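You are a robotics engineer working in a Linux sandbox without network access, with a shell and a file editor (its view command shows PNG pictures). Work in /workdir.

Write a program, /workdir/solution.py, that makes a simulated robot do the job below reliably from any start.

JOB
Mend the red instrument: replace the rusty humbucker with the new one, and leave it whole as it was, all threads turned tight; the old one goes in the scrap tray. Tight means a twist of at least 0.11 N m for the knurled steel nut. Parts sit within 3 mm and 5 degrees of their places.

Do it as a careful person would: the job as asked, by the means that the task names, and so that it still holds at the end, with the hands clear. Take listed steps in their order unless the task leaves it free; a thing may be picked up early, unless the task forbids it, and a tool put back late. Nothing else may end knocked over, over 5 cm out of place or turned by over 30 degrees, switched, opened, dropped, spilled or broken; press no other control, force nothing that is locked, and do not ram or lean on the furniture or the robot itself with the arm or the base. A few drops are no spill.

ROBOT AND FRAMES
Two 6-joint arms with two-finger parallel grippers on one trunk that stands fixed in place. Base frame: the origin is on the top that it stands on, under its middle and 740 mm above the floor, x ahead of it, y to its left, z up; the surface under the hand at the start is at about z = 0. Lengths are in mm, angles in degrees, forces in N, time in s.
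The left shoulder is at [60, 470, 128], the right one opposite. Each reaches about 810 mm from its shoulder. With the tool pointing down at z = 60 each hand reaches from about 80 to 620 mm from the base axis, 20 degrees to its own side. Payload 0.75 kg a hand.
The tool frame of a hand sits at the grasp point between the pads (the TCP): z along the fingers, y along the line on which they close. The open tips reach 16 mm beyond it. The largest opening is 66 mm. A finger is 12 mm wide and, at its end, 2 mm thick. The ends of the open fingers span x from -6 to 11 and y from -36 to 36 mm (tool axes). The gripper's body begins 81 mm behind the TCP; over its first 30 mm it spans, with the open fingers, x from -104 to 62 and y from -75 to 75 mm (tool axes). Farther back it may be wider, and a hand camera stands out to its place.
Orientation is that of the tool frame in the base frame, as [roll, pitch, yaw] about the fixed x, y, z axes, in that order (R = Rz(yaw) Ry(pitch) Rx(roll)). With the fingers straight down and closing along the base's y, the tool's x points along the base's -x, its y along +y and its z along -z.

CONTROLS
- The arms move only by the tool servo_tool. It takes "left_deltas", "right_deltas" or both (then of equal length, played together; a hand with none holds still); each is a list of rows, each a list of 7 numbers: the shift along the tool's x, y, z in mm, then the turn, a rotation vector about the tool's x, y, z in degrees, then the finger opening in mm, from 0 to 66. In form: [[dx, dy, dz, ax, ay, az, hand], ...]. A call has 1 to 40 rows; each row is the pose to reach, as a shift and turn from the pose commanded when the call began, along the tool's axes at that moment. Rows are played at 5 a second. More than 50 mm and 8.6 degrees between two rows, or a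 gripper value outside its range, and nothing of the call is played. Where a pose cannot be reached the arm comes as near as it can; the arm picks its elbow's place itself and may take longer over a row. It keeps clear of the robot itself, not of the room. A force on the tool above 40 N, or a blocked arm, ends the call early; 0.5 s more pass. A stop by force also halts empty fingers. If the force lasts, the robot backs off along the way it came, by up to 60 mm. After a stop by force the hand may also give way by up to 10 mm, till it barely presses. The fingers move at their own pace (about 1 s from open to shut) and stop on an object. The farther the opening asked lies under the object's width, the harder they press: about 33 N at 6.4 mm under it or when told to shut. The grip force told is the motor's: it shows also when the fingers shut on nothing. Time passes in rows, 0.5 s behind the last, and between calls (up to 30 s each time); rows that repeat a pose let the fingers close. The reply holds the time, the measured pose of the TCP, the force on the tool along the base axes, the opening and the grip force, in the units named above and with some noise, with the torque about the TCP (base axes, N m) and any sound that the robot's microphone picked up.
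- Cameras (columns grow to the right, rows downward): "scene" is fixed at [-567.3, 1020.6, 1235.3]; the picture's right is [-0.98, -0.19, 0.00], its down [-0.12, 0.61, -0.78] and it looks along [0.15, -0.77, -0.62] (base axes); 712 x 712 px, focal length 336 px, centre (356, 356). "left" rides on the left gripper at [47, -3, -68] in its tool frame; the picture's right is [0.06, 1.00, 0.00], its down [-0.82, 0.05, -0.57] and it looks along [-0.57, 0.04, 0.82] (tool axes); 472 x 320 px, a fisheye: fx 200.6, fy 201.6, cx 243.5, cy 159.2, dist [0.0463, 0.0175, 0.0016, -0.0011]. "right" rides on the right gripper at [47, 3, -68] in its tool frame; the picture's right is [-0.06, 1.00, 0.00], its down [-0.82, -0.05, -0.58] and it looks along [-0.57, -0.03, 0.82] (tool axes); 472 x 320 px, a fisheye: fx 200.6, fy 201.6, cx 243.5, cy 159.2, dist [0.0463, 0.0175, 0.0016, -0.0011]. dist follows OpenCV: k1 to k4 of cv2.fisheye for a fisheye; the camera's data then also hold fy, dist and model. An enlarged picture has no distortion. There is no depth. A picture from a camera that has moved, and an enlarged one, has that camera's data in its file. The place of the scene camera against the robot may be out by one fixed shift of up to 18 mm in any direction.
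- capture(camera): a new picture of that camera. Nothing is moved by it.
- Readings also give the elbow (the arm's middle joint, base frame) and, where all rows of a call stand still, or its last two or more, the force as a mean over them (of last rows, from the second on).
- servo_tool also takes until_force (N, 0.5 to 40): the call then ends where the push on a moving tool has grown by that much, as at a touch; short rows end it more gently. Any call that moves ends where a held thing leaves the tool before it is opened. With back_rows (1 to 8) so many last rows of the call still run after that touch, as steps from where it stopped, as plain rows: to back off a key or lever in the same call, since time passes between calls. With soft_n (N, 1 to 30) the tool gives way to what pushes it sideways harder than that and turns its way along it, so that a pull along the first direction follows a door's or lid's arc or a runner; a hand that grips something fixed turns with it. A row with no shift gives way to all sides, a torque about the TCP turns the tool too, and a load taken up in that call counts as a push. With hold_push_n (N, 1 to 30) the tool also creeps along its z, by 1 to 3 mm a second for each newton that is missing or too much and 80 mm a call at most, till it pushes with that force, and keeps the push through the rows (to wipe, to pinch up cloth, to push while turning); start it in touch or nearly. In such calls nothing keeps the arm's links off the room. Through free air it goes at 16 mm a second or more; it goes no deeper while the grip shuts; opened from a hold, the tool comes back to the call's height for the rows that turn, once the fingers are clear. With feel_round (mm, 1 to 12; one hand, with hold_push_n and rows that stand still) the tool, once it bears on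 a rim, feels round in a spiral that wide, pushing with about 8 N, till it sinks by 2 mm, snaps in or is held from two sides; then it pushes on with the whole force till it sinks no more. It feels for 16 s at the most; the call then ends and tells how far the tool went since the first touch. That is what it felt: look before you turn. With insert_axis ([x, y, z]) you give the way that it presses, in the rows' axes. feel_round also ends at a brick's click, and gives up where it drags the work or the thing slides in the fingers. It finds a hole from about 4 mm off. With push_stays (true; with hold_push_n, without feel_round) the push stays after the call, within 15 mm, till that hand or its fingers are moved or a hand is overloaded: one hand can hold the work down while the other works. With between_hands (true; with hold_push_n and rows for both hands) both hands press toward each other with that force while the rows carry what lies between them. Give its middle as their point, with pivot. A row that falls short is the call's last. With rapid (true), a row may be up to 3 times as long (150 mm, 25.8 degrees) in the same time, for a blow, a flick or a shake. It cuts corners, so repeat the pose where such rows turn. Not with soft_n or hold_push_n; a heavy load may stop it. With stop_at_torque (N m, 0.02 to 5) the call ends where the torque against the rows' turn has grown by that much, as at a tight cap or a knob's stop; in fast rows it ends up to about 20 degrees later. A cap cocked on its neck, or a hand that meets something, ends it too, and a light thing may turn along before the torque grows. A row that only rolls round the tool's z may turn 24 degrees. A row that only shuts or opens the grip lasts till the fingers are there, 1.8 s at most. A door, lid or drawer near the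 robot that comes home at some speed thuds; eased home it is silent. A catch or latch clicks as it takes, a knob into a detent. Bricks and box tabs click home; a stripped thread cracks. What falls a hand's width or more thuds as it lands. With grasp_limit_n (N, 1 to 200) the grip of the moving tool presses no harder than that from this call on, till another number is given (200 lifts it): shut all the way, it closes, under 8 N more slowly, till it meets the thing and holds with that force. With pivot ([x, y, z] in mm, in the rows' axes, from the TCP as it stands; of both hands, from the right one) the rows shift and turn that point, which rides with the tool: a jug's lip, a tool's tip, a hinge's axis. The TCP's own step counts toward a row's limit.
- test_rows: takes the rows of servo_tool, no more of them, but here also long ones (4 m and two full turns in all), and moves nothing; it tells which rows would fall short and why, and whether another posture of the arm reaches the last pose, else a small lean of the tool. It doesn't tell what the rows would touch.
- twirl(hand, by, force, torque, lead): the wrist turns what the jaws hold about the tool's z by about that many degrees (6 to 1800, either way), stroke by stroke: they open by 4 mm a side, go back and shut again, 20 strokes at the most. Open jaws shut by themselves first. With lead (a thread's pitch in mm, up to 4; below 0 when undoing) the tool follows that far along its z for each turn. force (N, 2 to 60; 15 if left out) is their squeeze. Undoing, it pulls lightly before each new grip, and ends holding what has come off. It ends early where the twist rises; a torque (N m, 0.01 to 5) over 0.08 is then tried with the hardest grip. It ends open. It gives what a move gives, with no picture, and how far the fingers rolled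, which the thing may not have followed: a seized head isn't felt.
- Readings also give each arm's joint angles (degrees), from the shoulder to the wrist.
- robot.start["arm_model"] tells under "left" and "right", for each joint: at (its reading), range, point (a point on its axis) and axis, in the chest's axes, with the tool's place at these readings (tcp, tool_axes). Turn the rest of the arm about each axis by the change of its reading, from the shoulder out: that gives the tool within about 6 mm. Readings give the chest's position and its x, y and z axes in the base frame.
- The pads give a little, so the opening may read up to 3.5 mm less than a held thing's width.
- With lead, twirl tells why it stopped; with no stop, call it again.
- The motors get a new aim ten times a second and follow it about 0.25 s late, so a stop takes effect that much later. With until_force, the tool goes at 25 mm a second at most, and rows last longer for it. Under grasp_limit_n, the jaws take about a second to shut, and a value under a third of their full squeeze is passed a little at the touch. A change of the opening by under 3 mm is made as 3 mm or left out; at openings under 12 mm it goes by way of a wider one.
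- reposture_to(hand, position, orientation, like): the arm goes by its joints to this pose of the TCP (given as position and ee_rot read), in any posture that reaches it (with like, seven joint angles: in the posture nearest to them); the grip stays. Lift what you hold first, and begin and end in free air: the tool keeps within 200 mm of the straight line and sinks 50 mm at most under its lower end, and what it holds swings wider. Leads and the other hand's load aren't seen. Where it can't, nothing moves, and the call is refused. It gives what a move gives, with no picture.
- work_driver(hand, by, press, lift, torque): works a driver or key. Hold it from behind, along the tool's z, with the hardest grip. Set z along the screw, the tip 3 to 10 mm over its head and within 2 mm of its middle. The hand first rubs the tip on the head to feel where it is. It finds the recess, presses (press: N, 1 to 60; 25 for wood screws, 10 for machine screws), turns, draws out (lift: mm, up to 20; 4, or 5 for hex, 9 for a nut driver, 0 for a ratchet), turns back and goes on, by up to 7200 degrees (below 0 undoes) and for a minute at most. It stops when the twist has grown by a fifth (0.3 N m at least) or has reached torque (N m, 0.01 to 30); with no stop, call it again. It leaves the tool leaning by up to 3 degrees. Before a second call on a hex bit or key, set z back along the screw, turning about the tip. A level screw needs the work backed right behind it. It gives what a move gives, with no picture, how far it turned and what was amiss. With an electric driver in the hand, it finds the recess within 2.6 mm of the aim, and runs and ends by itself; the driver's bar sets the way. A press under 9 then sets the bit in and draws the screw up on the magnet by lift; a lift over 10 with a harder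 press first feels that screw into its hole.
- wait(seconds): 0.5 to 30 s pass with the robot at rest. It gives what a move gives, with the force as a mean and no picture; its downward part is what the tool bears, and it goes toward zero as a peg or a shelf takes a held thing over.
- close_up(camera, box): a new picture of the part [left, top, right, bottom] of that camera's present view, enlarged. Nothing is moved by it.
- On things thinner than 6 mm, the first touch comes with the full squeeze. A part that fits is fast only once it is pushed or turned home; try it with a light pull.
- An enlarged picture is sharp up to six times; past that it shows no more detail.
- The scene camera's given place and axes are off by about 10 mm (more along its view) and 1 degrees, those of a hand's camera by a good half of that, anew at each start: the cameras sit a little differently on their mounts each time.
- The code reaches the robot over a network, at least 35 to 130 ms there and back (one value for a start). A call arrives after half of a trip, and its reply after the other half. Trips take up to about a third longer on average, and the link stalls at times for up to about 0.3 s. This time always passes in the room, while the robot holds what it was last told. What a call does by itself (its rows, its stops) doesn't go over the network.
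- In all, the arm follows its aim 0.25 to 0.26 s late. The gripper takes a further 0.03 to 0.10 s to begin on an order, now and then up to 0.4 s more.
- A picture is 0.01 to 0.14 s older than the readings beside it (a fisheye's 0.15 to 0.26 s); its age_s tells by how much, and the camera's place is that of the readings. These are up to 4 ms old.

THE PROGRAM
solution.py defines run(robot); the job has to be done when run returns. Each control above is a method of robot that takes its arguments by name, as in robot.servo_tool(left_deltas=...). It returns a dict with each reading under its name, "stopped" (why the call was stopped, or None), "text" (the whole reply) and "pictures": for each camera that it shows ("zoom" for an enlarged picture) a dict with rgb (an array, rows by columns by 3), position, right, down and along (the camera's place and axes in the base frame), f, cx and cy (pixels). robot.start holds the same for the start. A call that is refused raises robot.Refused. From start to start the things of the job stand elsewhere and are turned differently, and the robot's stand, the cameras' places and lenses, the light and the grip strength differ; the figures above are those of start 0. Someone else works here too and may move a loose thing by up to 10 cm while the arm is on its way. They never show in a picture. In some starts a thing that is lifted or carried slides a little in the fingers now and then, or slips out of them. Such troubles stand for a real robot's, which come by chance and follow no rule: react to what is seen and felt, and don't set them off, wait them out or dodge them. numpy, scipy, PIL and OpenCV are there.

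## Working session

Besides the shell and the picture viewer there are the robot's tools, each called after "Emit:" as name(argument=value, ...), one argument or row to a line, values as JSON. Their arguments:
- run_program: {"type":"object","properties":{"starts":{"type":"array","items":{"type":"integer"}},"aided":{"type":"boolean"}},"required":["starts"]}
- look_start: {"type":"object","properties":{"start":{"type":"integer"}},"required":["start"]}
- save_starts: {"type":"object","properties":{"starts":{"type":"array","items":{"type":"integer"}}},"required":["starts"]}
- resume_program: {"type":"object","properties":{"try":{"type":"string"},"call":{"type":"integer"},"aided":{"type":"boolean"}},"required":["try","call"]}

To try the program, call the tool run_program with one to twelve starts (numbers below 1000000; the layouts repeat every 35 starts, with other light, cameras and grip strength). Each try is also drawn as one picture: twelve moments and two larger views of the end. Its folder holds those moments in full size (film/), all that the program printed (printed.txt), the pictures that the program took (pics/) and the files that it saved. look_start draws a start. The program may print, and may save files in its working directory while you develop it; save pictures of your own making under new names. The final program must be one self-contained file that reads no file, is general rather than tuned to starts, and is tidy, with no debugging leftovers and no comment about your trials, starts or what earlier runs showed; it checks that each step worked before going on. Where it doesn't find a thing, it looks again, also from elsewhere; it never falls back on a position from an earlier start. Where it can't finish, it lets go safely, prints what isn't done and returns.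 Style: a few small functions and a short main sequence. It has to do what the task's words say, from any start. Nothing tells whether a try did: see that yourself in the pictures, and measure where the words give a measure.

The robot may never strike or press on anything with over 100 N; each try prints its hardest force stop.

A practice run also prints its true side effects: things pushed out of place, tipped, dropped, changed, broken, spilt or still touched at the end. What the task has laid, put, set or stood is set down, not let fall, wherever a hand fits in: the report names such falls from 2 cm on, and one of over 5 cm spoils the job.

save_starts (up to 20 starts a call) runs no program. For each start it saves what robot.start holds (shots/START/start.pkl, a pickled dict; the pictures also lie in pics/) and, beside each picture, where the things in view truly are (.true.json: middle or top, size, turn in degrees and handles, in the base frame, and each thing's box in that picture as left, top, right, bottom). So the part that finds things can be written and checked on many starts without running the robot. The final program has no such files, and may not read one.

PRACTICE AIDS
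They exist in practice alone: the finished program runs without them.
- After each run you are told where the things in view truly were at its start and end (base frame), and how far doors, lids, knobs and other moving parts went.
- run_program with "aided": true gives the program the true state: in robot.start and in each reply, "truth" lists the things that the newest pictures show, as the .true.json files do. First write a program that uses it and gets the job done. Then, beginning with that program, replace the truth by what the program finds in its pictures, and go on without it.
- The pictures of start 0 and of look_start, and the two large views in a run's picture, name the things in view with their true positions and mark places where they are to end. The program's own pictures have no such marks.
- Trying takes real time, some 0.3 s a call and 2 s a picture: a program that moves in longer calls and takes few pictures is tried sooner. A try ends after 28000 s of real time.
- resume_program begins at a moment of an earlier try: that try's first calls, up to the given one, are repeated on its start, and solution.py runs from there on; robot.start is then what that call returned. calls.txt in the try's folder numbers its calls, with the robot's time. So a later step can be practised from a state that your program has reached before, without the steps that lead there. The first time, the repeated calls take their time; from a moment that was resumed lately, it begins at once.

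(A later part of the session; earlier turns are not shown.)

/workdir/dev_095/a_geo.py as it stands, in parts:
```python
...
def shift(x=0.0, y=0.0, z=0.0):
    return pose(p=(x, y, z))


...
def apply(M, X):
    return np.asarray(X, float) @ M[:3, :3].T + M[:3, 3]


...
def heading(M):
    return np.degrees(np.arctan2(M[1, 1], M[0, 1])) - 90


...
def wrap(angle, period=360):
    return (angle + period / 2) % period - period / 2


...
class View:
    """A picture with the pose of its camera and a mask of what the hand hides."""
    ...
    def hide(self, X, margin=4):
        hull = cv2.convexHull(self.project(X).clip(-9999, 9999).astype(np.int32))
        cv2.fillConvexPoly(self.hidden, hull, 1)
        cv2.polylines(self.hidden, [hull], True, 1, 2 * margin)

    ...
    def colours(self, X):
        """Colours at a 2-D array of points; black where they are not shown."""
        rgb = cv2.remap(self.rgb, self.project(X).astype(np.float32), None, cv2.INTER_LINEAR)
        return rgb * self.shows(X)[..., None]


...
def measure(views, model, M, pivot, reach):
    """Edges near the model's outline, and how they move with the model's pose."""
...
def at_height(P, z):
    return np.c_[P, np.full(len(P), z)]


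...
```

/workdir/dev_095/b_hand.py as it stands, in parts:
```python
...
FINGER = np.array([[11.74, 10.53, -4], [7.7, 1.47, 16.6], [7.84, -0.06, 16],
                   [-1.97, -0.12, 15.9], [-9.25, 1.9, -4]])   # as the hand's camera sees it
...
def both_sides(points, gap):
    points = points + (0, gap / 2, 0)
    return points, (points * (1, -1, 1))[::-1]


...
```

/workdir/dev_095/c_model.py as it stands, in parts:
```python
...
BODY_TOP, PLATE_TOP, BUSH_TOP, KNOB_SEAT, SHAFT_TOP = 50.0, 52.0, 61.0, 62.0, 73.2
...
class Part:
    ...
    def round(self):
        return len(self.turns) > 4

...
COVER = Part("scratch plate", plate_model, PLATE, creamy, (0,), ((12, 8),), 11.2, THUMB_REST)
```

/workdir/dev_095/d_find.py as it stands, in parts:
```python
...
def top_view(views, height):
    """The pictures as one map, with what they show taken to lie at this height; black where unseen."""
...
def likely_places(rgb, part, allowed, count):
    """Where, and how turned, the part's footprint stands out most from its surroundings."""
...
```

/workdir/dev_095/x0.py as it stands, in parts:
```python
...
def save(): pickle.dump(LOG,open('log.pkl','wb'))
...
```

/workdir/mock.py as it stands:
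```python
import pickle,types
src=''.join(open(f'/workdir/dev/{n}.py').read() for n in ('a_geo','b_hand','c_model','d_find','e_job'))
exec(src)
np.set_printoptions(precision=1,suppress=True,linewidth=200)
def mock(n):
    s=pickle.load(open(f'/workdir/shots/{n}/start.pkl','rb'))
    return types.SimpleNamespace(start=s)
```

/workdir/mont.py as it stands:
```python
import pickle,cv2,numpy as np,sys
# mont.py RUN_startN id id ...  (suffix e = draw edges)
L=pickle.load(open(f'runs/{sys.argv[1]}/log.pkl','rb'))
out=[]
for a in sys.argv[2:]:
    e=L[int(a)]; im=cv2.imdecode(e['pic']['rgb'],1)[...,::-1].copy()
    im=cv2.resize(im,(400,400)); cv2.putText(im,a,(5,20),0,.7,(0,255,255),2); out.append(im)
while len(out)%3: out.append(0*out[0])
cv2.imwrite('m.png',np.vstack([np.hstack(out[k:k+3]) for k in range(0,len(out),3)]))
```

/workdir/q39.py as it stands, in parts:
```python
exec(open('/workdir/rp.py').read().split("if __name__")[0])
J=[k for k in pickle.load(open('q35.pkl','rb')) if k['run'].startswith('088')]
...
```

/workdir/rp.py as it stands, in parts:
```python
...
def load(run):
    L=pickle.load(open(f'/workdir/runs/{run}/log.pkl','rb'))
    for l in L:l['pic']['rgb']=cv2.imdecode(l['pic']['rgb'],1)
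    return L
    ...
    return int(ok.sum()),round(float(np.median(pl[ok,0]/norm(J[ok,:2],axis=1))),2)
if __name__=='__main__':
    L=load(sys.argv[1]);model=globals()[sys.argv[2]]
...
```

Emit:
run_program(
  starts=[236],
  aided=true,
)

```text
start 236: the program ran to its end; ended at 59 s after 52 calls; force stops 0; side effects: none; picture: runs/096_start236/film.png
truly, at the start (base frame, mm): new humbucker middle [131.0, -136.0, 14.0], turned -167.0 degrees; scratch plate middle [349.0, 17.0, 58.0], turned -90.0 degrees; knurled steel nut middle [277.0, 65.0, 56.0], turned -90.0 degrees; knurled steel nut middle [270.0, 15.0, 56.0], turned -90.0 degrees; knurled steel nut middle [266.0, -33.0, 56.0], turned -90.0 degrees; dome knob middle [277.0, 65.0, 71.0], turned -90.0 degrees; dome knob middle [270.0, 15.0, 71.0], turned -90.0 degrees; rusty humbucker middle [366.0, -13.0, 50.0], turned -90.0 degrees; scrap tray top [400.0, -354.0, 4.0], turned -57.0 degrees; scrap tray middle [400.0, -354.0, 15.0], turned -57.0 degrees; leaflet middle [620.0, -129.0, 133.0], turned -93.0 degrees; bass tuner middle [202.0, 325.0, 28.0], turned -92.0 degrees
truly, at the end (base frame, mm): new humbucker middle [131.0, -136.0, 14.0], turned -167.0 degrees; scratch plate middle [349.0, 17.0, 58.0], turned -90.0 degrees; knurled steel nut middle [277.0, 65.0, 56.0], turned -90.0 degrees; knurled steel nut middle [270.0, 15.0, 56.0], turned -90.0 degrees; knurled steel nut middle [266.0, -33.0, 56.0], turned -90.0 degrees; dome knob middle [277.0, 65.0, 71.0], turned -90.0 degrees; dome knob middle [270.0, 15.0, 71.0], turned -90.0 degrees; rusty humbucker middle [366.0, -13.0, 50.0], turned -90.0 degrees; scrap tray top [400.0, -354.0, 4.0], turned -57.0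 degrees; scrap tray middle [400.0, -354.0, 15.0], turned -57.0 degrees; bass tuner middle [202.0, 325.0, 28.0], turned -92.0 degrees; bass tuner middle [204.0, 440.0, 28.0], turned -88.0 degrees; leaflet middle [620.0, -129.0, 133.0], turned -93.0 degrees; bass neck middle [415.0, 566.0, 13.0], turned -90.0 degrees; folded teal t-shirt middle [324.0, -648.0, 31.0], turned -89.0 degrees; folded teal t-shirt middle [327.0, -644.0, 10.0], turned -91.0 degrees
```

```bash
cd /workdir && grep -v "^$" runs/096_start236/printed.txt | cut -c1-200 | head -70; rm -f m.png; python3 mont.py 096_start236 0 1 4 5 8 9
```

```text
== cameras call 0
  l travel [300. 260. 220.] miss [ 2.1 -3.8 -3.8] [0.7 0.5 0. ] gap 65.9 c1 
 > tune left sag [-0.07 -0.63 -0.31 -0.01 -0.21 -0.01] friction [0.09 0.62 0.4  0.18 0.26 0.14]
  l travel [300. 260. 220.] miss [-2.2 -0.8  1.1] [-0.1 -0.  -0. ] gap 65.9 c8 
  l calibrate_cameras [302.2 260.8 218.9] miss [-0.4  0.3 -0.1] [-0.   0.2  0. ] gap 65.9 c9 
  l grip at [303.4 260.1 219. ] j6 40.8 F [-0.2, -0.2, -0.3] Tz 0.04 gap 24.3 c10 
  l grip at [304.1 259.7 219. ] j6 40.8 F [-0.7, 0.8, -2.3] Tz -0.02 gap 65.9 c12 
   fit fingers_model #[0, 1] share 0.96 ev 8.2 d [ 1.73  1.31 -2.12] [ 0.09 -0.24  0.3 ]
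  r travel [ 300. -280.  220.] miss [-2.4  0.1 -5. ] [-0.7  0.5 -0.3] gap 65.9 c14 
 > tune right sag [ 0.14 -0.58 -0.42  0.01 -0.14 -0.09] friction [0.15 0.62 0.34 0.16 0.3  0.23]
  r travel [ 300. -280.  220.] miss [-0.3 -1.3  1.6] [-0.  -0.2  0. ] gap 65.9 c21 
  r calibrate_cameras [ 300.3 -278.7  218.4] miss [ 0.2 -0.9 -0.1] [0.  0.1 0. ] gap 65.9 c22 
  r grip at [ 300.4 -277.9  218.6] j6 -38.7 F [-1.1, -1.4, -1.3] Tz -0.02 gap 23.7 c23 
  r grip at [ 300.2 -277.6  218.6] j6 -38.9 F [-0.1, -1.0, -0.3] Tz -0.01 gap 65.9 c25 
   fit fingers_model #[2, 3] share 0.98 ev 8.6 d [-5.59  2.94  3.35] [ 0.21 -0.51 -0.18]
== find call 26
  l travel [310.  80. 200.] miss [0.5 0.2 3.4] [ 0.  -0.2 -0.1] gap 65.9 c27 
  l travel [310.  80. 200.] miss [-0.6  0.4  0.1] [ 0.1  0.1 -0.2] gap 65.9 c28 
   fit closed_model #[4, 5] share 0.27 ev -2.9 d [ 0.69 -2.68  1.28] [ 2.11 -3.5   0.54]
   fit closed_model #[4, 5] share 0.00 ev -0.0 d [0. 0. 0.] [ 0.  0. -0.]
 > fix False [0. 0. 0. 0. 0. 0.]
   fit closed_model #[4, 5] share 0.16 ev -7.9 d [-11.13  -3.7    1.66] [1.82 0.72 0.22]
   fit closed_model #[4, 5] share 0.17 ev -7.4 d [-15.34  -3.87   7.37] [ 1.48 -0.31  2.47]
 > fix False [0. 0. 0. 0. 0. 0.]
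  l travel [380.  80. 200.] miss [-1.2  0.4  4.5] [ 0.2 -0.1  0.1] gap 65.9 c31 
  l travel [380.  80. 200.] miss [-1.  -0.4  4.2] [-0.1 -0.2 -0. ] gap 65.9 c32 
   fit closed_model #[6, 7] share 0.21 ev -5.3 d [-5.28 -0.45 -2.75] [ 1.97  2.72 -2.1 ]
   fit closed_model #[6, 7] share 0.24 ev -4.7 d [ 7.7  -0.26  1.94] [ 3.4   8.05 -1.38]
 > fix False [0. 0. 0. 0. 0. 0.]
   fit closed_model #[6, 7] share 0.19 ev -5.0 d [-1.64  1.01 -0.52] [ 0.9   2.79 -1.4 ]
   fit closed_model #[6, 7] share 0.31 ev -1.9 d [-6.06  3.13  2.5 ] [ 9.03  1.71 -0.31]
 > fix False [0. 0. 0. 0. 0. 0.]
  l travel [310.  80. 200.] miss [0.2 2.3 0.2] [-0.2 -0.1  0.1] gap 65.9 c35 
 > tune left sag [ 0.11 -0.82 -0.74  0.06  0.13  0.01] friction [0.09 0.73 0.35 0.14 0.31 0.14]
  l travel [310.  80. 200.] miss [-0.4  0.9  1. ] [0.1 0.1 0. ] gap 65.9 c42 
   fit closed_model #[8, 9] share 0.19 ev -7.6 d [-0.52  9.72 10.66] [ 2.12  2.88 -0.67]
   fit closed_model #[8, 9] share 0.23 ev -6.9 d [ 25.91  -9.25 -21.55] [ 3.9   2.15 -2.61]
 > fix False [0. 0. 0. 0. 0. 0.]
   fit closed_model #[8, 9] share 0.14 ev -6.5 d [-2.41  4.75 -2.03] [-1.24  2.69  2.03]
   fit closed_model #[8, 9] share 0.25 ev -4.1 d [ 3.27  6.93 -2.03] [ 5.37 -7.55  5.31]
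 > fix False [0. 0. 0. 0. 0. 0.]
  l travel [310. 190. 200.] miss [-0.3  2.3 -0.6] [-0.1  0.2  0.1] gap 65.9 c45 
  l travel [310. 190. 200.] miss [1.2 1.2 0.6] [0.5 0.2 0.1] gap 65.9 c46 
   fit closed_model #[10, 11] share 0.14 ev -8.4 d [-3.81  2.49 -4.38] [ 0.79 -0.17 -0.96]
   fit closed_model #[10, 11] share 0.16 ev -7.7 d [  4.57   4.09 -19.86] [-4.38 -2.97  0.17]
 > fix False [0. 0. 0. 0. 0. 0.]
   fit closed_model #[10, 11] share 0.16 ev -9.4 d [ 0.17 -5.81  3.72] [ 2.16 -1.23 -4.25]
   fit closed_model #[10, 11] share 0.14 ev -10.2 d [ -2.18   0.36 -11.81] [ 1.03  0.21 -2.91]
 > fix False [0. 0. 0. 0. 0. 0.]
  l travel [400. 190. 200.] miss [-0.2  0.2  2.1] [-0.1 -0.3  0.2] gap 65.9 c49 
  l travel [400. 190. 200.] miss [ 1.3 -1.7 -2.5] [-0.  -0.1  0.1] gap 65.9 c50 
   fit closed_model #[12, 13] share 0.10 ev -10.4 d [-0.83  1.71 -4.29] [-1.33  1.25  2.51]
   fit closed_model #[12, 13] share 0.17 ev -8.7 d [-21.12  15.35  27.94] [ -4.84 -13.63  15.61]
 > fix False [0. 0. 0. 0. 0. 0.]
   fit closed_model #[12, 13] share 0.08 ev -8.7 d [-3.19  2.97  1.11] [-0.11  1.78 -3.23]
   fit closed_model #[12, 13] share 0.31 ev -2.7 d [-30.46 -23.81  11.07] [ 9.9   5.89 -2.14]
 > fix False [0. 0. 0. 0. 0. 0.]
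FAILED find the red instrument is nowhere to be seen || 0.85 times; it has an f, cx and cy of its own ['run', 'carry_out', 'find_instrument']
. . . . . 
```

View /workdir/m.png

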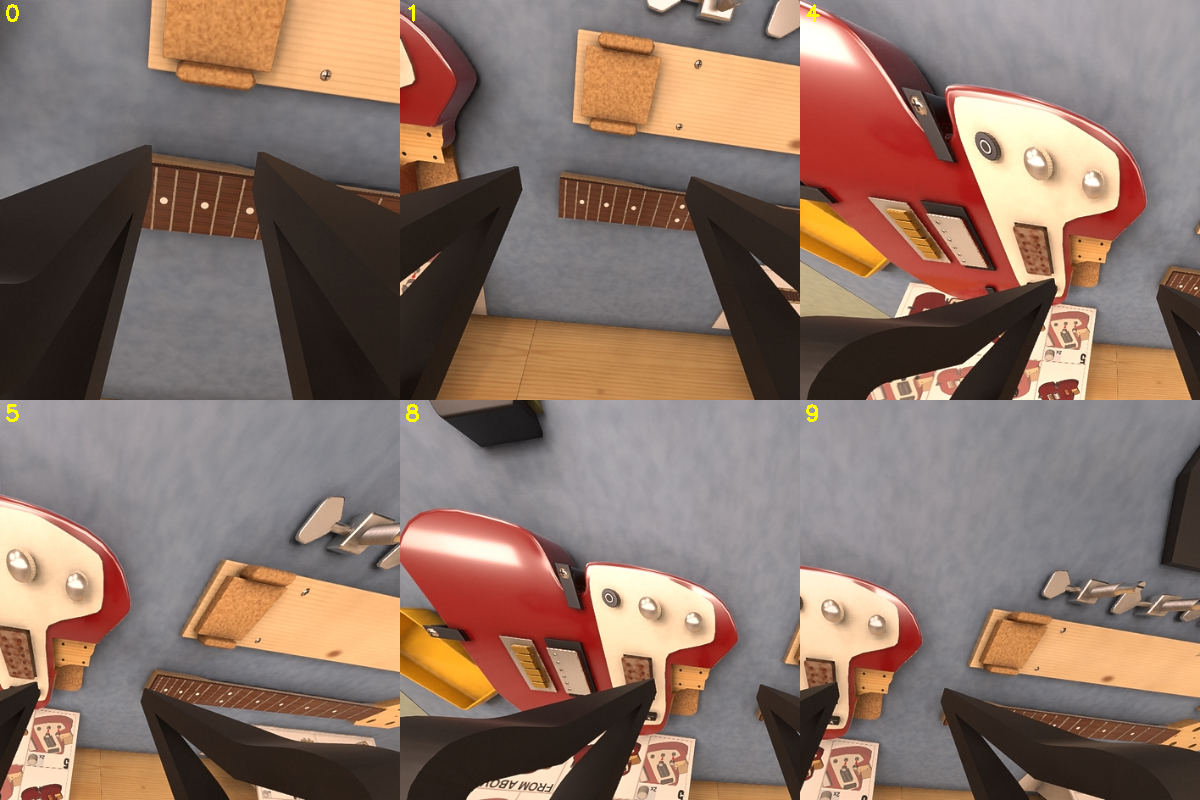

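```bash
cd /workdir && export OMP_NUM_THREADS=1 && cat > q41.py <<'E'
"""collect the first look-around of every logged start"""
exec(open('/workdir/rp.py').read().split("if __name__")[0])
import glob,os
S={}
for r in sorted(glob.glob('runs/0[4-9]*_start*')):
    s=r.split('start')[1]
    if not os.path.exists(r+'/log.pkl') or os.path.getsize(r+'/log.pkl')>3e8 or (s in S): continue
    try:L=pickle.load(open(r+'/log.pkl','rb'))
    except Exception as e: continue
    F=[l for l in L if l['tag']=='find']
    if len(F)<2 or not isinstance(F[0]['pic']['rgb'],np.ndarray) or F[0]['pic']['rgb'].ndim==3 or 'hidden' not in (F[0]['fits'] or [{}])[0]:continue
    G=[f['M0'] for l in L if l['tag'] in('supplies','pull0') for f in l['fits'] if f['name']=='closed_model']
    S[s]=dict(run=r,G=G[0] if G else None,V=[dict(pic=l['pic'],camera=l['camera'],hidden=l['fits'][0]['hidden']) for l in (F if not G else F[:2]) if l['fits']],n=len(F))
pickle.dump(S,open('q41.pkl','wb'));print(len(S),[(s,d['n']) for s,d in S.items() if d['n']!=6])
E
python3 q41.py; cat > q42.py <<'E'
exec(open('/workdir/rp.py').read().split("if __name__")[0])
S=pickle.load(open('q41.pkl','rb'))
exec(sys.argv[1])
def views(d):
    out=[]
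    for k in d['V'][:2]:
        v=View(dict(k['pic'],rgb=cv2.imdecode(k['pic']['rgb'],1)),k['camera']);v.hidden=np.unpackbits(k['hidden'])[:v.hidden.size].reshape(v.hidden.shape);out.append(v)
    return out
R=[]
for s,d in S.items():
    G=d['G'] if d['G'] is not None else shift(366,-13,0)
    V=views(d);rgb=top_view(V,PLATE_TOP)
    col=lambda P,z:np.median(V[0].colours(apply(G,at_height(P,z))[None])[0],0)
    plate=col([(-60,0),(-60,-20),(-70,30),(-110,50),(-65,-30)],52);mat=col([(-200,0),(-190,60),(-180,100),(-220,40),(-170,30)],0);red=col([(-100,-120),(-80,-140),(-70,-100)],50)
    P=list(likely_places(rgb,replace(COVER,likeness=globals().get('like',COVER.likeness)),1,4))
    e=[(norm((M-G)[:2,3]),abs(wrap(heading(M)-heading(G)))) for M in P]
    R.append((s,plate,mat,red,np.array(e).round()))
    if s=='236':cv2.imwrite('m.png',np.vstack([rgb[...,::-1],np.dstack([255*globals().get('like',COVER.likeness)(rgb)]*3)]))
for r in sorted(R,key=lambda r:-r[2][1]/r[2][2])[:8]+sorted(R,key=lambda r:r[1][1])[:4]:print(r[0],r[1].round(),r[2].round(),r[3].round(),r[4][:3].tolist())
a=np.array([r[4][0] for r in R]);print(len(R),np.percentile(a,[50,90,99,100],axis=0).T.tolist(),[(r[0],r[4][:2].tolist()) for r in R if r[4][0,0]>22 or r[4][0,1]>10])
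print('g/r plate',np.percentile([r[1][1]/r[1][0] for r in R],[0,5,50,100]),'g/b',np.percentile([r[1][1]/r[1][2] for r in R],[0,5,50,100]),'plate/mat',np.percentile([r[1][1]/r[2][1] for r in R],[0,5,50,100]))
E
rm -f m.png; python3 q42.py pass
```

```text
135 [('0', 10), ('3', 10), ('1', 10), ('27', 10), ('31', 10), ('8', 10), ('18', 10), ('6', 10), ('15', 10), ('16', 10), ('26', 10), ('28', 10), ('33', 10), ('10', 10), ('13', 10), ('14', 10), ('17', 10), ('19', 10), ('20', 10), ('23', 10), ('29', 10), ('4', 10), ('7', 10), ('12', 10), ('21', 10), ('22', 10), ('24', 10), ('25', 10), ('30', 10), ('32', 10), ('34', 10), ('101', 10), ('102', 10), ('103', 10), ('104', 10), ('106', 10), ('110', 10), ('111', 10), ('112', 10), ('113', 10), ('114', 10), ('115', 10), ('116', 10), ('117', 10), ('118', 10), ('119', 10), ('120', 10), ('121', 10), ('122', 10), ('123', 10), ('124', 10), ('125', 10), ('126', 10), ('127', 10), ('128', 10), ('129', 10), ('130', 10), ('131', 10), ('132', 10), ('133', 10), ('135', 10), ('136', 10), ('137', 10), ('138', 10), ('139', 10), ('140', 10), ('141', 10), ('142', 10), ('143', 10), ('144', 10), ('145', 10), ('146', 10), ('147', 10), ('148', 10), ('149', 10), ('150', 10), ('151', 10), ('152', 10), ('153', 10), ('154', 10), ('155', 10), ('156', 10), ('157', 10), ('158', 10), ('160', 10), ('161', 10), ('162', 10), ('163', 10), ('164', 10), ('165', 10), ('166', 10), ('159', 10), ('236', 10)]
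173 [230. 224. 198.] [100.  88.  43.] [72. 43. 41.] [[15.0, 10.0], [457.0, 80.0], [250.0, 0.0]]
174 [240. 232. 200.] [0. 0. 0.] [152.  43.  39.] [[23.0, 1.0], [123.0, 99.0], [239.0, 9.0]]
175 [231. 231. 212.] [0. 0. 0.] [138.  57.  55.] [[11.0, 1.0], [394.0, 91.0], [108.0, 121.0]]
176 [215. 213. 185.] [0. 0. 0.] [132.  42.  38.] [[13.0, 1.0], [405.0, 89.0], [128.0, 109.0]]
177 [213. 198. 165.] [112. 123. 133.] [136.  40.  36.] [[8.0, 1.0], [156.0, 139.0], [410.0, 61.0]]
0 [0. 0. 0.] [0. 0. 0.] [0. 0. 0.] [[382.0, 129.0], [402.0, 11.0], [397.0, 79.0]]
3 [0. 0. 0.] [0. 0. 0.] [0. 0. 0.] [[392.0, 91.0], [279.0, 59.0], [362.0, 179.0]]
1 [0. 0. 0.] [0. 0. 0.] [0. 0. 0.] [[280.0, 170.0], [212.0, 160.0], [302.0, 60.0]]
0 [0. 0. 0.] [0. 0. 0.] [0. 0. 0.] [[382.0, 129.0], [402.0, 11.0], [397.0, 79.0]]
3 [0. 0. 0.] [0. 0. 0.] [0. 0. 0.] [[392.0, 91.0], [279.0, 59.0], [362.0, 179.0]]
1 [0. 0. 0.] [0. 0. 0.] [0. 0. 0.] [[280.0, 170.0], [212.0, 160.0], [302.0, 60.0]]
27 [0. 0. 0.] [0. 0. 0.] [0. 0. 0.] [[379.0, 90.0], [398.0, 90.0], [326.0, 90.0]]
135 [[363.0, 390.0, 470.07999999999987, 515.0], [81.0, 100.0, 166.93999999999997, 170.0]] [('0', [[382.0, 129.0], [402.0, 11.0]]), ('3', [[392.0, 91.0], [279.0, 59.0]]), ('1', [[280.0, 170.0], [212.0, 160.0]]), ('27', [[379.0, 90.0], [398.0, 90.0]]), ('31', [[433.0, 90.0], [321.0, 90.0]]), ('8', [[363.0, 100.0], [223.0, 140.0]]), ('18', [[386.0, 90.0], [252.0, 60.0]]), ('6', [[387.0, 91.0], [274.0, 59.0]]), ('15', [[391.0, 91.0], [228.0, 161.0]]), ('16', [[384.0, 89.0], [235.0, 171.0]]), ('26', [[427.0, 81.0], [313.0, 169.0]]), ('28', [[325.0, 30.0], [347.0, 80.0]]), ('33', [[377.0, 100.0], [541.0, 170.0]]), ('10', [[388.0, 100.0], [271.0, 60.0]]), ('13', [[382.0, 90.0], [268.0, 60.0]]), ('14', [[385.0, 101.0], [271.0, 49.0]]), ('17', [[372.0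, 90.0], [393.0, 90.0]]), ('19', [[377.0, 90.0], [263.0, 60.0]]), ('20', [[388.0, 90.0], [247.0, 160.0]]), ('23', [[377.0, 90.0], [443.0, 90.0]]), ('29', [[379.0, 90.0], [269.0, 70.0]]), ('4', [[391.0, 90.0], [278.0, 60.0]]), ('7', [[387.0, 90.0], [200.0, 140.0]]), ('12', [[332.0, 40.0], [444.0, 110.0]]), ('21', [[387.0, 81.0], [325.0, 81.0]]), ('22', [[343.0, 80.0], [391.0, 90.0]]), ('24', [[336.0, 30.0], [337.0, 160.0]]), ('25', [[397.0, 81.0], [283.0, 59.0]]), ('30', [[339.0, 81.0], [426.0, 89.0]]), ('32', [[338.0, 70.0], [422.0, 90.0]]), ('34', [[369.0, 71.0], [327.0, 91.0]]), ('101', [[439.0, 90.0], [329.0, 90.0]]), ('102', [[445.0, 90.0], [378.0, 90.0]]), ('103', [[388.0, 80.0], [280.0, 70.0]]), ('104', [[358.0, 91.0], [316.0, 161.0]]), ('106', [[377.0, 90.0], [462.0, 60.0]]), ('110', [[340.0, 81.0], [421.0, 89.0]]), ('111', [[387.0, 90.0], [174.0, 150.0]]), ('112', [[390.0, 90.0], [280.0, 70.0]]), ('113', [[365.0, 90.0], [443.0, 90.0]]), ('114', [[333.0, 80.0], [431.0, 90.0]]), ('115', [[377.0, 90.0], [223.0, 160.0]]), ('116', [[330.0, 80.0], [443.0, 120.0]]), ('117', [[333.0, 81.0], [401.0, 89.0]]), ('118', [[226.0, 170.0], [369.0, 100.0]]), ('119', [[385.0, 101.0], [271.0, 49.0]]), ('120', [[388.0, 91.0], [259.0, 11.0]]), ('121', [[386.0, 91.0], [272.0, 59.0]]), ('122', [[373.0, 90.0], [410.0, 90.0]]), ('123', [[382.0, 101.0], [358.0, 79.0]]), ('124', [[384.0, 90.0], [270.0, 60.0]]), ('125', [[384.0, 91.0], [215.0, 159.0]]), ('126', [[369.0, 81.0], [327.0, 81.0]]), ('127', [[342.0, 80.0], [382.0, 90.0]]), ('128', [[335.0, 80.0], [447.0, 120.0]]), ('129', [[194.0, 150.0], [332.0, 60.0]]), ('130', [[390.0, 99.0], [286.0, 69.0]]), ('131', [[387.0, 90.0], [588.0, 170.0]]), ('132', [[332.0, 50.0], [442.0, 60.0]]), ('133', [[515.0, 80.0], [209.0, 150.0]]), ('135', [[358.0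, 81.0], [341.0, 91.0]]), ('136', [[396.0, 80.0], [442.0, 90.0]]), ('137', [[330.0, 40.0], [343.0, 10.0]]), ('138', [[372.0, 100.0], [461.0, 50.0]]), ('139', [[299.0, 161.0], [313.0, 61.0]]), ('140', [[382.0, 119.0], [223.0, 169.0]]), ('141', [[376.0, 90.0], [398.0, 90.0]]), ('142', [[365.0, 91.0], [542.0, 131.0]]), ('143', [[437.0, 81.0], [346.0, 19.0]]), ('144', [[425.0, 80.0], [345.0, 10.0]]), ('145', [[377.0, 90.0], [405.0, 90.0]]), ('146', [[388.0, 90.0], [278.0, 70.0]]), ('147', [[387.0, 90.0], [239.0, 160.0]]), ('148', [[366.0, 90.0], [399.0, 90.0]]), ('149', [[376.0, 80.0], [327.0, 80.0]]), ('150', [[383.0, 90.0], [249.0, 60.0]]), ('151', [[358.0, 91.0], [239.0, 179.0]]), ('152', [[330.0, 40.0], [333.0, 90.0]]), ('153', [[378.0, 90.0], [254.0, 70.0]]), ('154', [[335.0, 30.0], [440.0, 110.0]]), ('155', [[390.0, 91.0], [276.0, 59.0]]), ('156', [[384.0, 91.0], [270.0, 49.0]]), ('157', [[373.0, 90.0], [423.0, 90.0]]), ('158', [[377.0, 89.0], [410.0, 89.0]]), ('160', [[390.0, 91.0], [277.0, 59.0]]), ('161', [[304.0, 161.0], [319.0, 41.0]]), ('162', [[343.0, 80.0], [395.0, 90.0]]), ('163', [[373.0, 90.0], [426.0, 90.0]]), ('164', [[381.0, 100.0], [517.0, 90.0]]), ('165', [[366.0, 89.0], [474.0, 81.0]]), ('166', [[388.0, 91.0], [277.0, 69.0]]), ('159', [[375.0, 90.0], [218.0, 160.0]]), ('174', [[23.0, 1.0], [123.0, 99.0]]), ('236', [[483.0, 100.0], [186.0, 160.0]])]
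g/r plate [nan nan nan nan] g/b [nan nan nan nan] plate/mat [nan nan nan nan][ WARN:0@130.282] global loadsave.cpp:1063 imwrite_ Unsupported depth image for selected encoder is fallbacked to CV_8U.
/workdir/q42.py:19: RuntimeWarning: invalid value encountered in scalar divide
  for r in sorted(R,key=lambda r:-r[2][1]/r[2][2])[:8]+sorted(R,key=lambda r:r[1][1])[:4]:print(r[0],r[1].round(),r[2].round(),r[3].round(),r[4][:3].tolist())
/workdir/q42.py:21: RuntimeWarning: invalid value encountered in scalar divide
  print('g/r plate',np.percentile([r[1][1]/r[1][0] for r in R],[0,5,50,100]),'g/b',np.percentile([r[1][1]/r[1][2] for r in R],[0,5,50,100]),'plate/mat',np.percentile([r[1][1]/r[2][1] for r in R],[0,5,50,100]))
/workdir/q42.py:21: RuntimeWarning: divide by zero encountered in scalar divide
  print('g/r plate',np.percentile([r[1][1]/r[1][0] for r in R],[0,5,50,100]),'g/b',np.percentile([r[1][1]/r[1][2] for r in R],[0,5,50,100]),'plate/mat',np.percentile([r[1][1]/r[2][1] for r in R],[0,5,50,100]))
```

View /workdir/m.png

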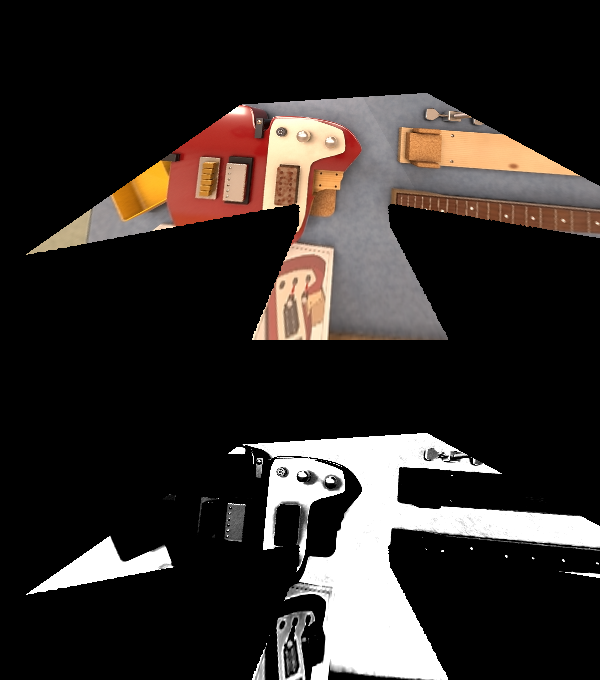

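```bash
cd /workdir && export OMP_NUM_THREADS=1 && cat > q41.py <<'E'
"""collect the calibration pictures and first look-arounds of every logged start"""
exec(open('/workdir/rp.py').read().split("if __name__")[0])
import glob,os
S={}
for r in sorted(glob.glob('runs/0[4-9]*_start*'),reverse=True):
    s=r.split('start')[1]
    if not os.path.exists(r+'/log.pkl') or os.path.getsize(r+'/log.pkl')>3e8 or (s in S): continue
    try:L=pickle.load(open(r+'/log.pkl','rb'))
    except Exception as e: continue
    if not L or not L[0]['fits'] or L[0]['fits'][0]['name']!='fingers_model':continue
    pick=lambda l:dict(pic=l['pic'],camera=l['camera'],hidden=l['fits'][0]['hidden'],side=l['side'],gap=l['gap'],eye=l['eye'],pose=l['pose'])
    F=[l for l in L if l['tag']=='find' and l['fits'] and l['fits'][0]['name']=='closed_model']
    Rr=[l for l in L if l['side']=='right' and l['fits'] and l['fits'][0]['name']=='closed_model']
    G=[f['M0'] for l in L if l['tag'] in('supplies','pull0') for f in l['fits'] if f['name']=='closed_model']
    if len(F)<2 or (not G and s!='236'):continue
    S[s]=dict(run=r,G=G[0] if G else None,V=[pick(l) for l in (F if not G else F[:2])],R=[pick(l) for l in Rr[:2]],C=[pick(l) for l in L if l['fits'] and l['fits'][0]['name']=='fingers_model'])
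pickle.dump(S,open('q41.pkl','wb'));print(len(S))
E
python3 q41.py; cat > q43.py <<'E'
exec(open('/workdir/rp.py').read().split("if __name__")[0])
S=pickle.load(open('q41.pkl','rb'))
def view(k):
    v=View(dict(k['pic'],rgb=cv2.imdecode(k['pic']['rgb'],1)),k['camera']);v.hidden=np.unpackbits(k['hidden'])[:v.hidden.size].reshape(v.hidden.shape);return v
R=[]
for s,d in S.items():
    G=d['G'] if d['G'] is not None else shift(366,-13,0)
    V=[view(k) for k in d['V'][:2]]
    def col(P,z):
        c=np.concatenate([v.colours(apply(G,at_height(P,z))[None])[0] for v in V]);c=c[c.any(1)];return np.median(c,0) if len(c) else np.full(3,np.nan)
    plate=col([(-60,0),(-60,-20),(-70,30),(-110,50),(-65,-30),(-100,54),(-98,4)],52);mat=col([(x,y) for x in(-100,-70,-40,0) for y in (170,190,210)],0);red=col([(-100,-120),(-80,-140),(-70,-100)],50)
    F=[]
    for side in('left','right'):
        k=[k for k in d['C'] if k['side']==side][-2];v=view(k);v.hidden[:]=0
        img=v.rgb;dark=img[img.max(-1)<70];F.append(np.mean(dark,0))
        F.append(np.median(img[img.max(-1)>=70],0))
    R.append(np.r_[int(s),plate,mat,red,*F])
R=np.array(R);np.save('q43.npy',R)
lr=lambda c:np.log(np.c_[c[:,0]/c[:,1],c[:,2]/c[:,1]])
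names='plate mat red fingerL bgL fingerR bgR'.split()
for k,n in enumerate(names):
    c=R[:,1+3*k:4+3*k];l=lr(c);print(n,'median',np.nanmedian(c,0),'g',np.nanpercentile(c[:,1],[0,5,95,100]),'r/g',np.nanpercentile(l[:,0],[0,5,50,95,100]),'b/g',np.nanpercentile(l[:,1],[0,5,50,95,100]),'236',c[R[:,0]==236],l[R[:,0]==236])
P=lr(R[:,1:4]);
for k,n in enumerate(names[1:],1):
    l=lr(R[:,1+3*k:4+3*k]);ok=np.isfinite(l+P).all(1);print(n,'corr',[round(np.corrcoef(l[ok,i],P[ok,i])[0,1],2) for i in(0,1)],'slope',[round(np.polyfit(l[ok,i],P[ok,i],1)[0],2) for i in(0,1)],'resid',(l-P)[ok].std(0).round(3),'plate sd',P[ok].std(0).round(3))
E
python3 q43.py 2>&1 | sed 's/  */ /g'
```

```text
135
plate median [218.56 213.55 191.4 ] g [171.7 185.24 241.94 254.35] r/g [-0.13 -0.02 0.02 0.08 0.11] b/g [-0.21 -0.18 -0.12 -0.06 0. ] 236 [[254.75 236.09 191.21]] [[ 0.08 -0.21]]
mat median [103. 122.56 140.5 ] g [ 94. 105.94 139.74 162.05] r/g [-0.33 -0.23 -0.16 -0.1 0.02] b/g [0.03 0.09 0.14 0.19 0.24] 236 [[137.36 135.22 139.22]] [[0.02 0.03]]
red median [136.66 41.41 38.07] g [28.48 32.02 62.38 89.06] r/g [0.47 0.85 1.18 1.35 1.43] b/g [-0.25 -0.14 -0.07 0. 0.08] 236 [[175.25 42.89 33.3 ]] [[ 1.41 -0.25]]
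fingerL median [35.67 34.49 33.45] g [27. 29.23 40.39 46.66] r/g [-0.17 -0.04 0.03 0.11 0.23] b/g [-0.16 -0.1 -0.03 0.04 0.11] 236 [[41.85 33.27 28.38]] [[ 0.23 -0.16]]
bgL median [107. 123. 136.] g [ 94. 103. 140.3 170. ] r/g [-0.31 -0.21 -0.14 -0.08 0.02] b/g [0. 0.04 0.1 0.16 0.2 ] 236 [[123. 120. 120.]] [[0.02 0. ]]
fingerR median [36.06 33.64 32.53] g [24.71 27.96 39.5 42.57] r/g [-0.04 -0. 0.07 0.12 0.2 ] b/g [-0.16 -0.09 -0.04 0.03 0.1 ] 236 [[40.06 35.37 32.53]] [[ 0.12 -0.08]]
bgR median [125. 114. 73.5] g [ 82. 91.4 137. 146. ] r/g [-0.19 -0.1 0.1 0.3 0.37] b/g [-0.91 -0.79 -0.45 0.12 0.18] 236 [[141. 106. 56.]] [[ 0.29 -0.64]]
mat corr [np.float64(0.91), np.float64(0.87)] slope [np.float64(0.73), np.float64(0.88)] resid [0.02 0.02] plate sd [0.04 0.04]
red corr [np.float64(0.3), np.float64(0.82)] slope [np.float64(0.06), np.float64(0.63)] resid [0.16 0.03] plate sd [0.04 0.04]
fingerL corr [np.float64(0.92), np.float64(0.92)] slope [np.float64(0.62), np.float64(0.73)] resid [0.02 0.02] plate sd [0.04 0.04]
bgL corr [np.float64(0.92), np.float64(0.89)] slope [np.float64(0.75), np.float64(0.87)] resid [0.02 0.02] plate sd [0.04 0.04]
fingerR corr [np.float64(0.19), np.float64(0.5)] slope [np.float64(0.16), np.float64(0.45)] resid [0.05 0.04] plate sd [0.04 0.04]
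bgR corr [np.float64(0.14), np.float64(-0.02)] slope [np.float64(0.04), np.float64(-0.0)] resid [0.12 0.32] plate sd [0.04 0.04]
```

```bash
cd /workdir && export OMP_NUM_THREADS=1 && cat > q44.py <<'E'
exec(open('/workdir/rp.py').read().split("if __name__")[0])
S=pickle.load(open('q41.pkl','rb'))
def view(k):
    v=View(dict(k['pic'],rgb=cv2.imdecode(k['pic']['rgb'],1)),k['camera']);v.hidden=np.unpackbits(k['hidden'])[:v.hidden.size].reshape(v.hidden.shape);return v
R={'left':[],'right':[]};T={}
for s,d in S.items():
    G=d['G'] if d['G'] is not None else shift(366,-13,0)
    for side,key in(('left','V'),('right','R')):
        if len(d[key])<2:continue
        V=[view(k) for k in d[key][:2]];eye=d[key][0]['eye']
        def col(P,z):
            c=np.concatenate([v.colours(apply(G,at_height(P,z))[None])[0] for v in V]);c=c[c.any(1)];return np.median(c,0) if len(c) else np.full(3,np.nan)
        plate=col([(-60,0),(-60,-20),(-70,30),(-110,50),(-65,-30),(-100,54),(-98,4)],52)
        mat=col([(x,y) for x in(-100,-70,-40,0) for y in (170,190,210)] if side=='left' else [(x,y) for x in(-240,-220,-200,-180) for y in (-100,-150,-200,-250,-300)],0)
        k=[k for k in d['C'] if k['side']==side][-2];v=view(k);v.camera=eye;v.hidden[:]=0
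        for f in both_sides(FINGER,k['gap']):v.hide(f,1)
        m=v.hidden>0;c=v.rgb[m];F=np.median(c,0);F2=c[c.max(1)<np.percentile(c.max(1),80)].mean(0)
        R[side].append(np.r_[int(s),plate,mat,F,F2,m.sum()]);T[s,side]=F2
        if s=='236':cv2.imwrite('m.png',np.hstack([v.rgb,v.rgb*m[...,None]*3])[...,::-1].clip(0,255).astype(np.uint8))
pickle.dump(T,open('q44.pkl','wb'))
lr=lambda c:np.log(np.c_[c[:,0]/c[:,1],c[:,2]/c[:,1]])
for side in R:
    A=np.array(R[side]);print(side,len(A),'px',A[:,-1].min())
    for j,nm in((7,'median'),(10,'mean80')):
        F=lr(A[:,j:j+3]);print(' ',nm,'finger',np.percentile(F,[0,5,50,95,100],axis=0).T.round(2).tolist())
        for n,c in(('plate',1),('mat',4)):
            P=lr(A[:,c:c+3]);ok=np.isfinite(P).all(1)
            print('    ',n,ok.sum(),'slope',[round(float(np.polyfit(F[ok,i],P[ok,i],1)[0]),2) for i in(0,1)],'sd',P[ok].std(0).round(3).tolist(),'after',(P-.75*F)[ok].std(0).round(3).tolist(),'range',np.percentile(P[ok],[0,100],axis=0).T.round(2).tolist(),np.percentile((P-.75*(F-np.median(F,0)))[ok],[0,100],axis=0).T.round(2).tolist())
E
rm -f m.png; python3 q44.py 2>&1 | sed 's/  */ /g'
```

```text
left 135 px 8475.0
 median finger [[-0.19, -0.07, 0.02, 0.08, 0.21], [-0.15, -0.09, -0.02, 0.05, 0.11]]
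 plate 135 slope [0.59, 0.71] sd [0.035, 0.037] after [0.018, 0.016] range [[-0.13, 0.11], [-0.21, 0.0]] [[-0.07, 0.08], [-0.15, -0.05]]
 mat 135 slope [0.78, 0.72] sd [0.043, 0.036] after [0.015, 0.013] range [[-0.33, 0.02], [0.03, 0.24]] [[-0.2, -0.11], [0.11, 0.18]]
 mean80 finger [[-0.16, -0.05, 0.02, 0.09, 0.22], [-0.15, -0.07, -0.02, 0.04, 0.1]]
 plate 135 slope [0.68, 0.82] sd [0.035, 0.037] after [0.015, 0.016] range [[-0.13, 0.11], [-0.21, 0.0]] [[-0.07, 0.06], [-0.15, -0.04]]
 mat 135 slope [0.9, 0.87] sd [0.043, 0.036] after [0.012, 0.011] range [[-0.33, 0.02], [0.03, 0.24]] [[-0.2, -0.13], [0.11, 0.16]]
right 134 px 8287.0
 median finger [[-0.02, 0.03, 0.1, 0.19, 0.25], [-0.27, -0.18, -0.05, 0.04, 0.13]]
 plate 134 slope [0.47, 0.25] sd [0.035, 0.042] after [0.03, 0.053] range [[-0.2, 0.15], [-0.19, 0.13]] [[-0.15, 0.16], [-0.19, 0.09]]
 mat 134 slope [0.55, 0.2] sd [0.034, 0.042] after [0.023, 0.056] range [[-0.24, -0.04], [-0.19, 0.23]] [[-0.21, -0.08], [-0.23, 0.27]]
 mean80 finger [[0.01, 0.05, 0.11, 0.18, 0.26], [-0.18, -0.13, -0.04, 0.03, 0.1]]
 plate 134 slope [0.55, 0.45] sd [0.035, 0.042] after [0.027, 0.039] range [[-0.2, 0.15], [-0.19, 0.13]] [[-0.16, 0.13], [-0.16, 0.07]]
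 mat 134 slope [0.64, 0.35] sd [0.034, 0.042] after [0.021, 0.043] range [[-0.24, -0.04], [-0.19, 0.23]] [[-0.21, -0.1], [-0.24, 0.21]]
```

View /workdir/m.png

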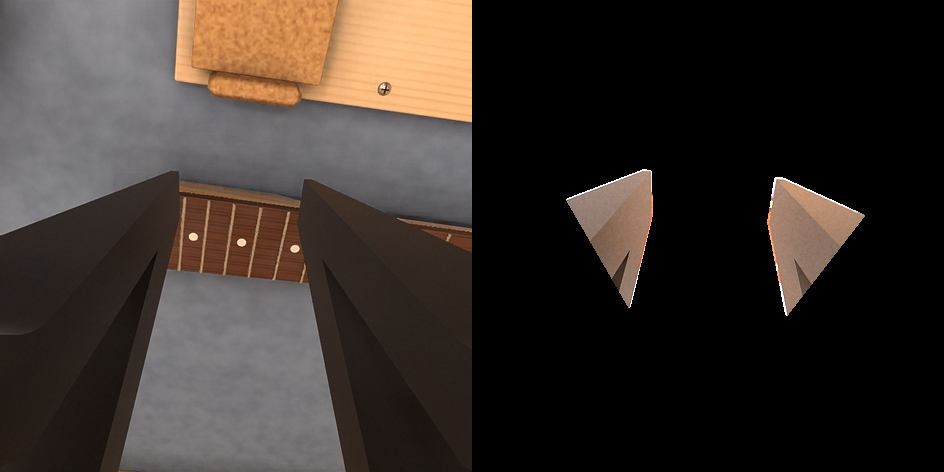

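```bash
cd /workdir && export OMP_NUM_THREADS=1 && cat > q45.py <<'E'
"""shares of logged fits under synthetic casts"""
exec(open('/workdir/rp.py').read().split("if __name__")[0])
from multiprocessing import Pool
import glob,os
exec(sys.argv[1])
CASTS=[(0,0,0),(.17,-.1,0),(.22,-.14,0),(-.17,.1,0),(.12,.12,0),(-.12,-.12,0),(.17,-.1,.22),(-.17,.1,-.25)]
def share(v,model,M):
    J,place,weight=measure([v],model,M,M[:3,3],2)
    if len(J)<30: return np.nan
    close=abs(place)<np.maximum(1.2,.2*norm(J[:,:3],axis=1,keepdims=True))
    return (close&(weight>.2)).any(1).mean()
def job(run):
    L=pickle.load(open(f'{run}/log.pkl','rb'));R=[];n={}
    for i,l in enumerate(L):
        if l['fits'] and len(l['fits'])<3 and l['fits'][-1]['share']>.62:
            f=l['fits'][-1];key=(f['name'],l['side']);n[key]=n.get(key,0)+1
            if f['name']=='fingers_model' or n[key]>6 and n[key]%8:continue
            v=View(dict(l['pic'],rgb=cv2.imdecode(l['pic']['rgb'],1)),f['camera']);v.hidden=np.unpackbits(l['fits'][0]['hidden'])[:v.hidden.size].reshape(v.hidden.shape);raw=v.rgb;S=[]
            for r,b,g in CASTS:
                v.rgb=(raw*np.exp(np.array([r,0,b])+g)).clip(0,255).astype(np.float32);S.append(share(v,globals()[f['name']],f['M']))
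            R.append((key,S))
    return R
runs=[r for p in('083','086') for r in sorted(glob.glob(f'runs/{p}_start*')) if os.path.exists(r+'/log.pkl') and os.path.getsize(r+'/log.pkl')<2e8][:16]
R=sum(Pool(2).map(job,runs,1),[])
print(CASTS)
for key in sorted({r[0] for r in R}):
    a=np.array([r[1] for r in R if r[0]==key]);print(key,len(a),'med',np.nanmedian(a,0),'p10',np.nanpercentile(a,10,axis=0))
E
python3 q45.py pass 2>&1 | sed 's/  */ /g'
```

```text
[(0, 0, 0), (0.17, -0.1, 0), (0.22, -0.14, 0), (-0.17, 0.1, 0), (0.12, 0.12, 0), (-0.12, -0.12, 0), (0.17, -0.1, 0.22), (-0.17, 0.1, -0.25)]
('closed_model', 'left') 261 med [1. 0.79 0.55 0.99 0.99 1. 0.96 0.99] p10 [0.93 0.34 0.23 0.92 0.87 0.95 0.69 0.87]
('closed_model', 'right') 92 med [0.93 0.4 0.15 1. 0.6 1. 0.42 1. ] p10 [0.82 0. 0. 0.94 0.21 0.94 0. 0.9 ]
('knob_model', 'left') 155 med [0.94 0.94 0.94 0.94 0.94 0.93 0.95 0.92] p10 [0.77 0.78 0.79 0.77 0.79 0.76 0.83 0.71]
('new_model', 'right') 104 med [0.96 0.95 0.95 0.97 0.96 0.96 0.95 0.97] p10 [0.93 0.91 0.91 0.93 0.92 0.93 0.91 0.93]
('nut_model', 'left') 150 med [0.87 0.85 0.83 0.86 0.88 0.84 0.89 0.82] p10 [0.75 0.75 0.7 0.75 0.78 0.74 0.78 0.66]
('nut_model', 'right') 7 med [0.92 0.9 0.86 0.92 0.92 0.92 0.91 0.86] p10 [0.84 0.86 0.76 0.85 0.89 0.82 0.89 0.72]
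('open_model', 'left') 2 med [0.69 0.55 0.55 0.71 0.7 0.69 0.72 0.7 ] p10 [0.64 0.52 0.52 0.67 0.66 0.64 0.67 0.65]
('open_model', 'right') 108 med [0.89 0.76 0.72 0.89 0.85 0.89 0.78 0.88] p10 [0.71 0.49 0.37 0.72 0.71 0.72 0.5 0.69]
('plate_model', 'left') 32 med [0.92 0.88 0.75 0.91 0.91 0.92 0.91 0.89] p10 [0.89 0.66 0.53 0.88 0.86 0.89 0.82 0.84]
('plate_model', 'right') 105 med [0.98 0.94 0.88 0.98 0.96 0.98 0.94 0.97] p10 [0.94 0.89 0.31 0.94 0.93 0.94 0.91 0.93]
('rusty_model', 'right') 59 med [0.96 0.96 0.96 0.96 0.96 0.96 0.97 0.93] p10 [0.93 0.93 0.93 0.93 0.93 0.93 0.95 0.87]
('tray_model', 'right') 19 med [0.31 0.34 0.34 0.3 0.33 0.29 0.42 0.3 ] p10 [0. 0. 0. 0. 0. 0. 0. 0.]
```

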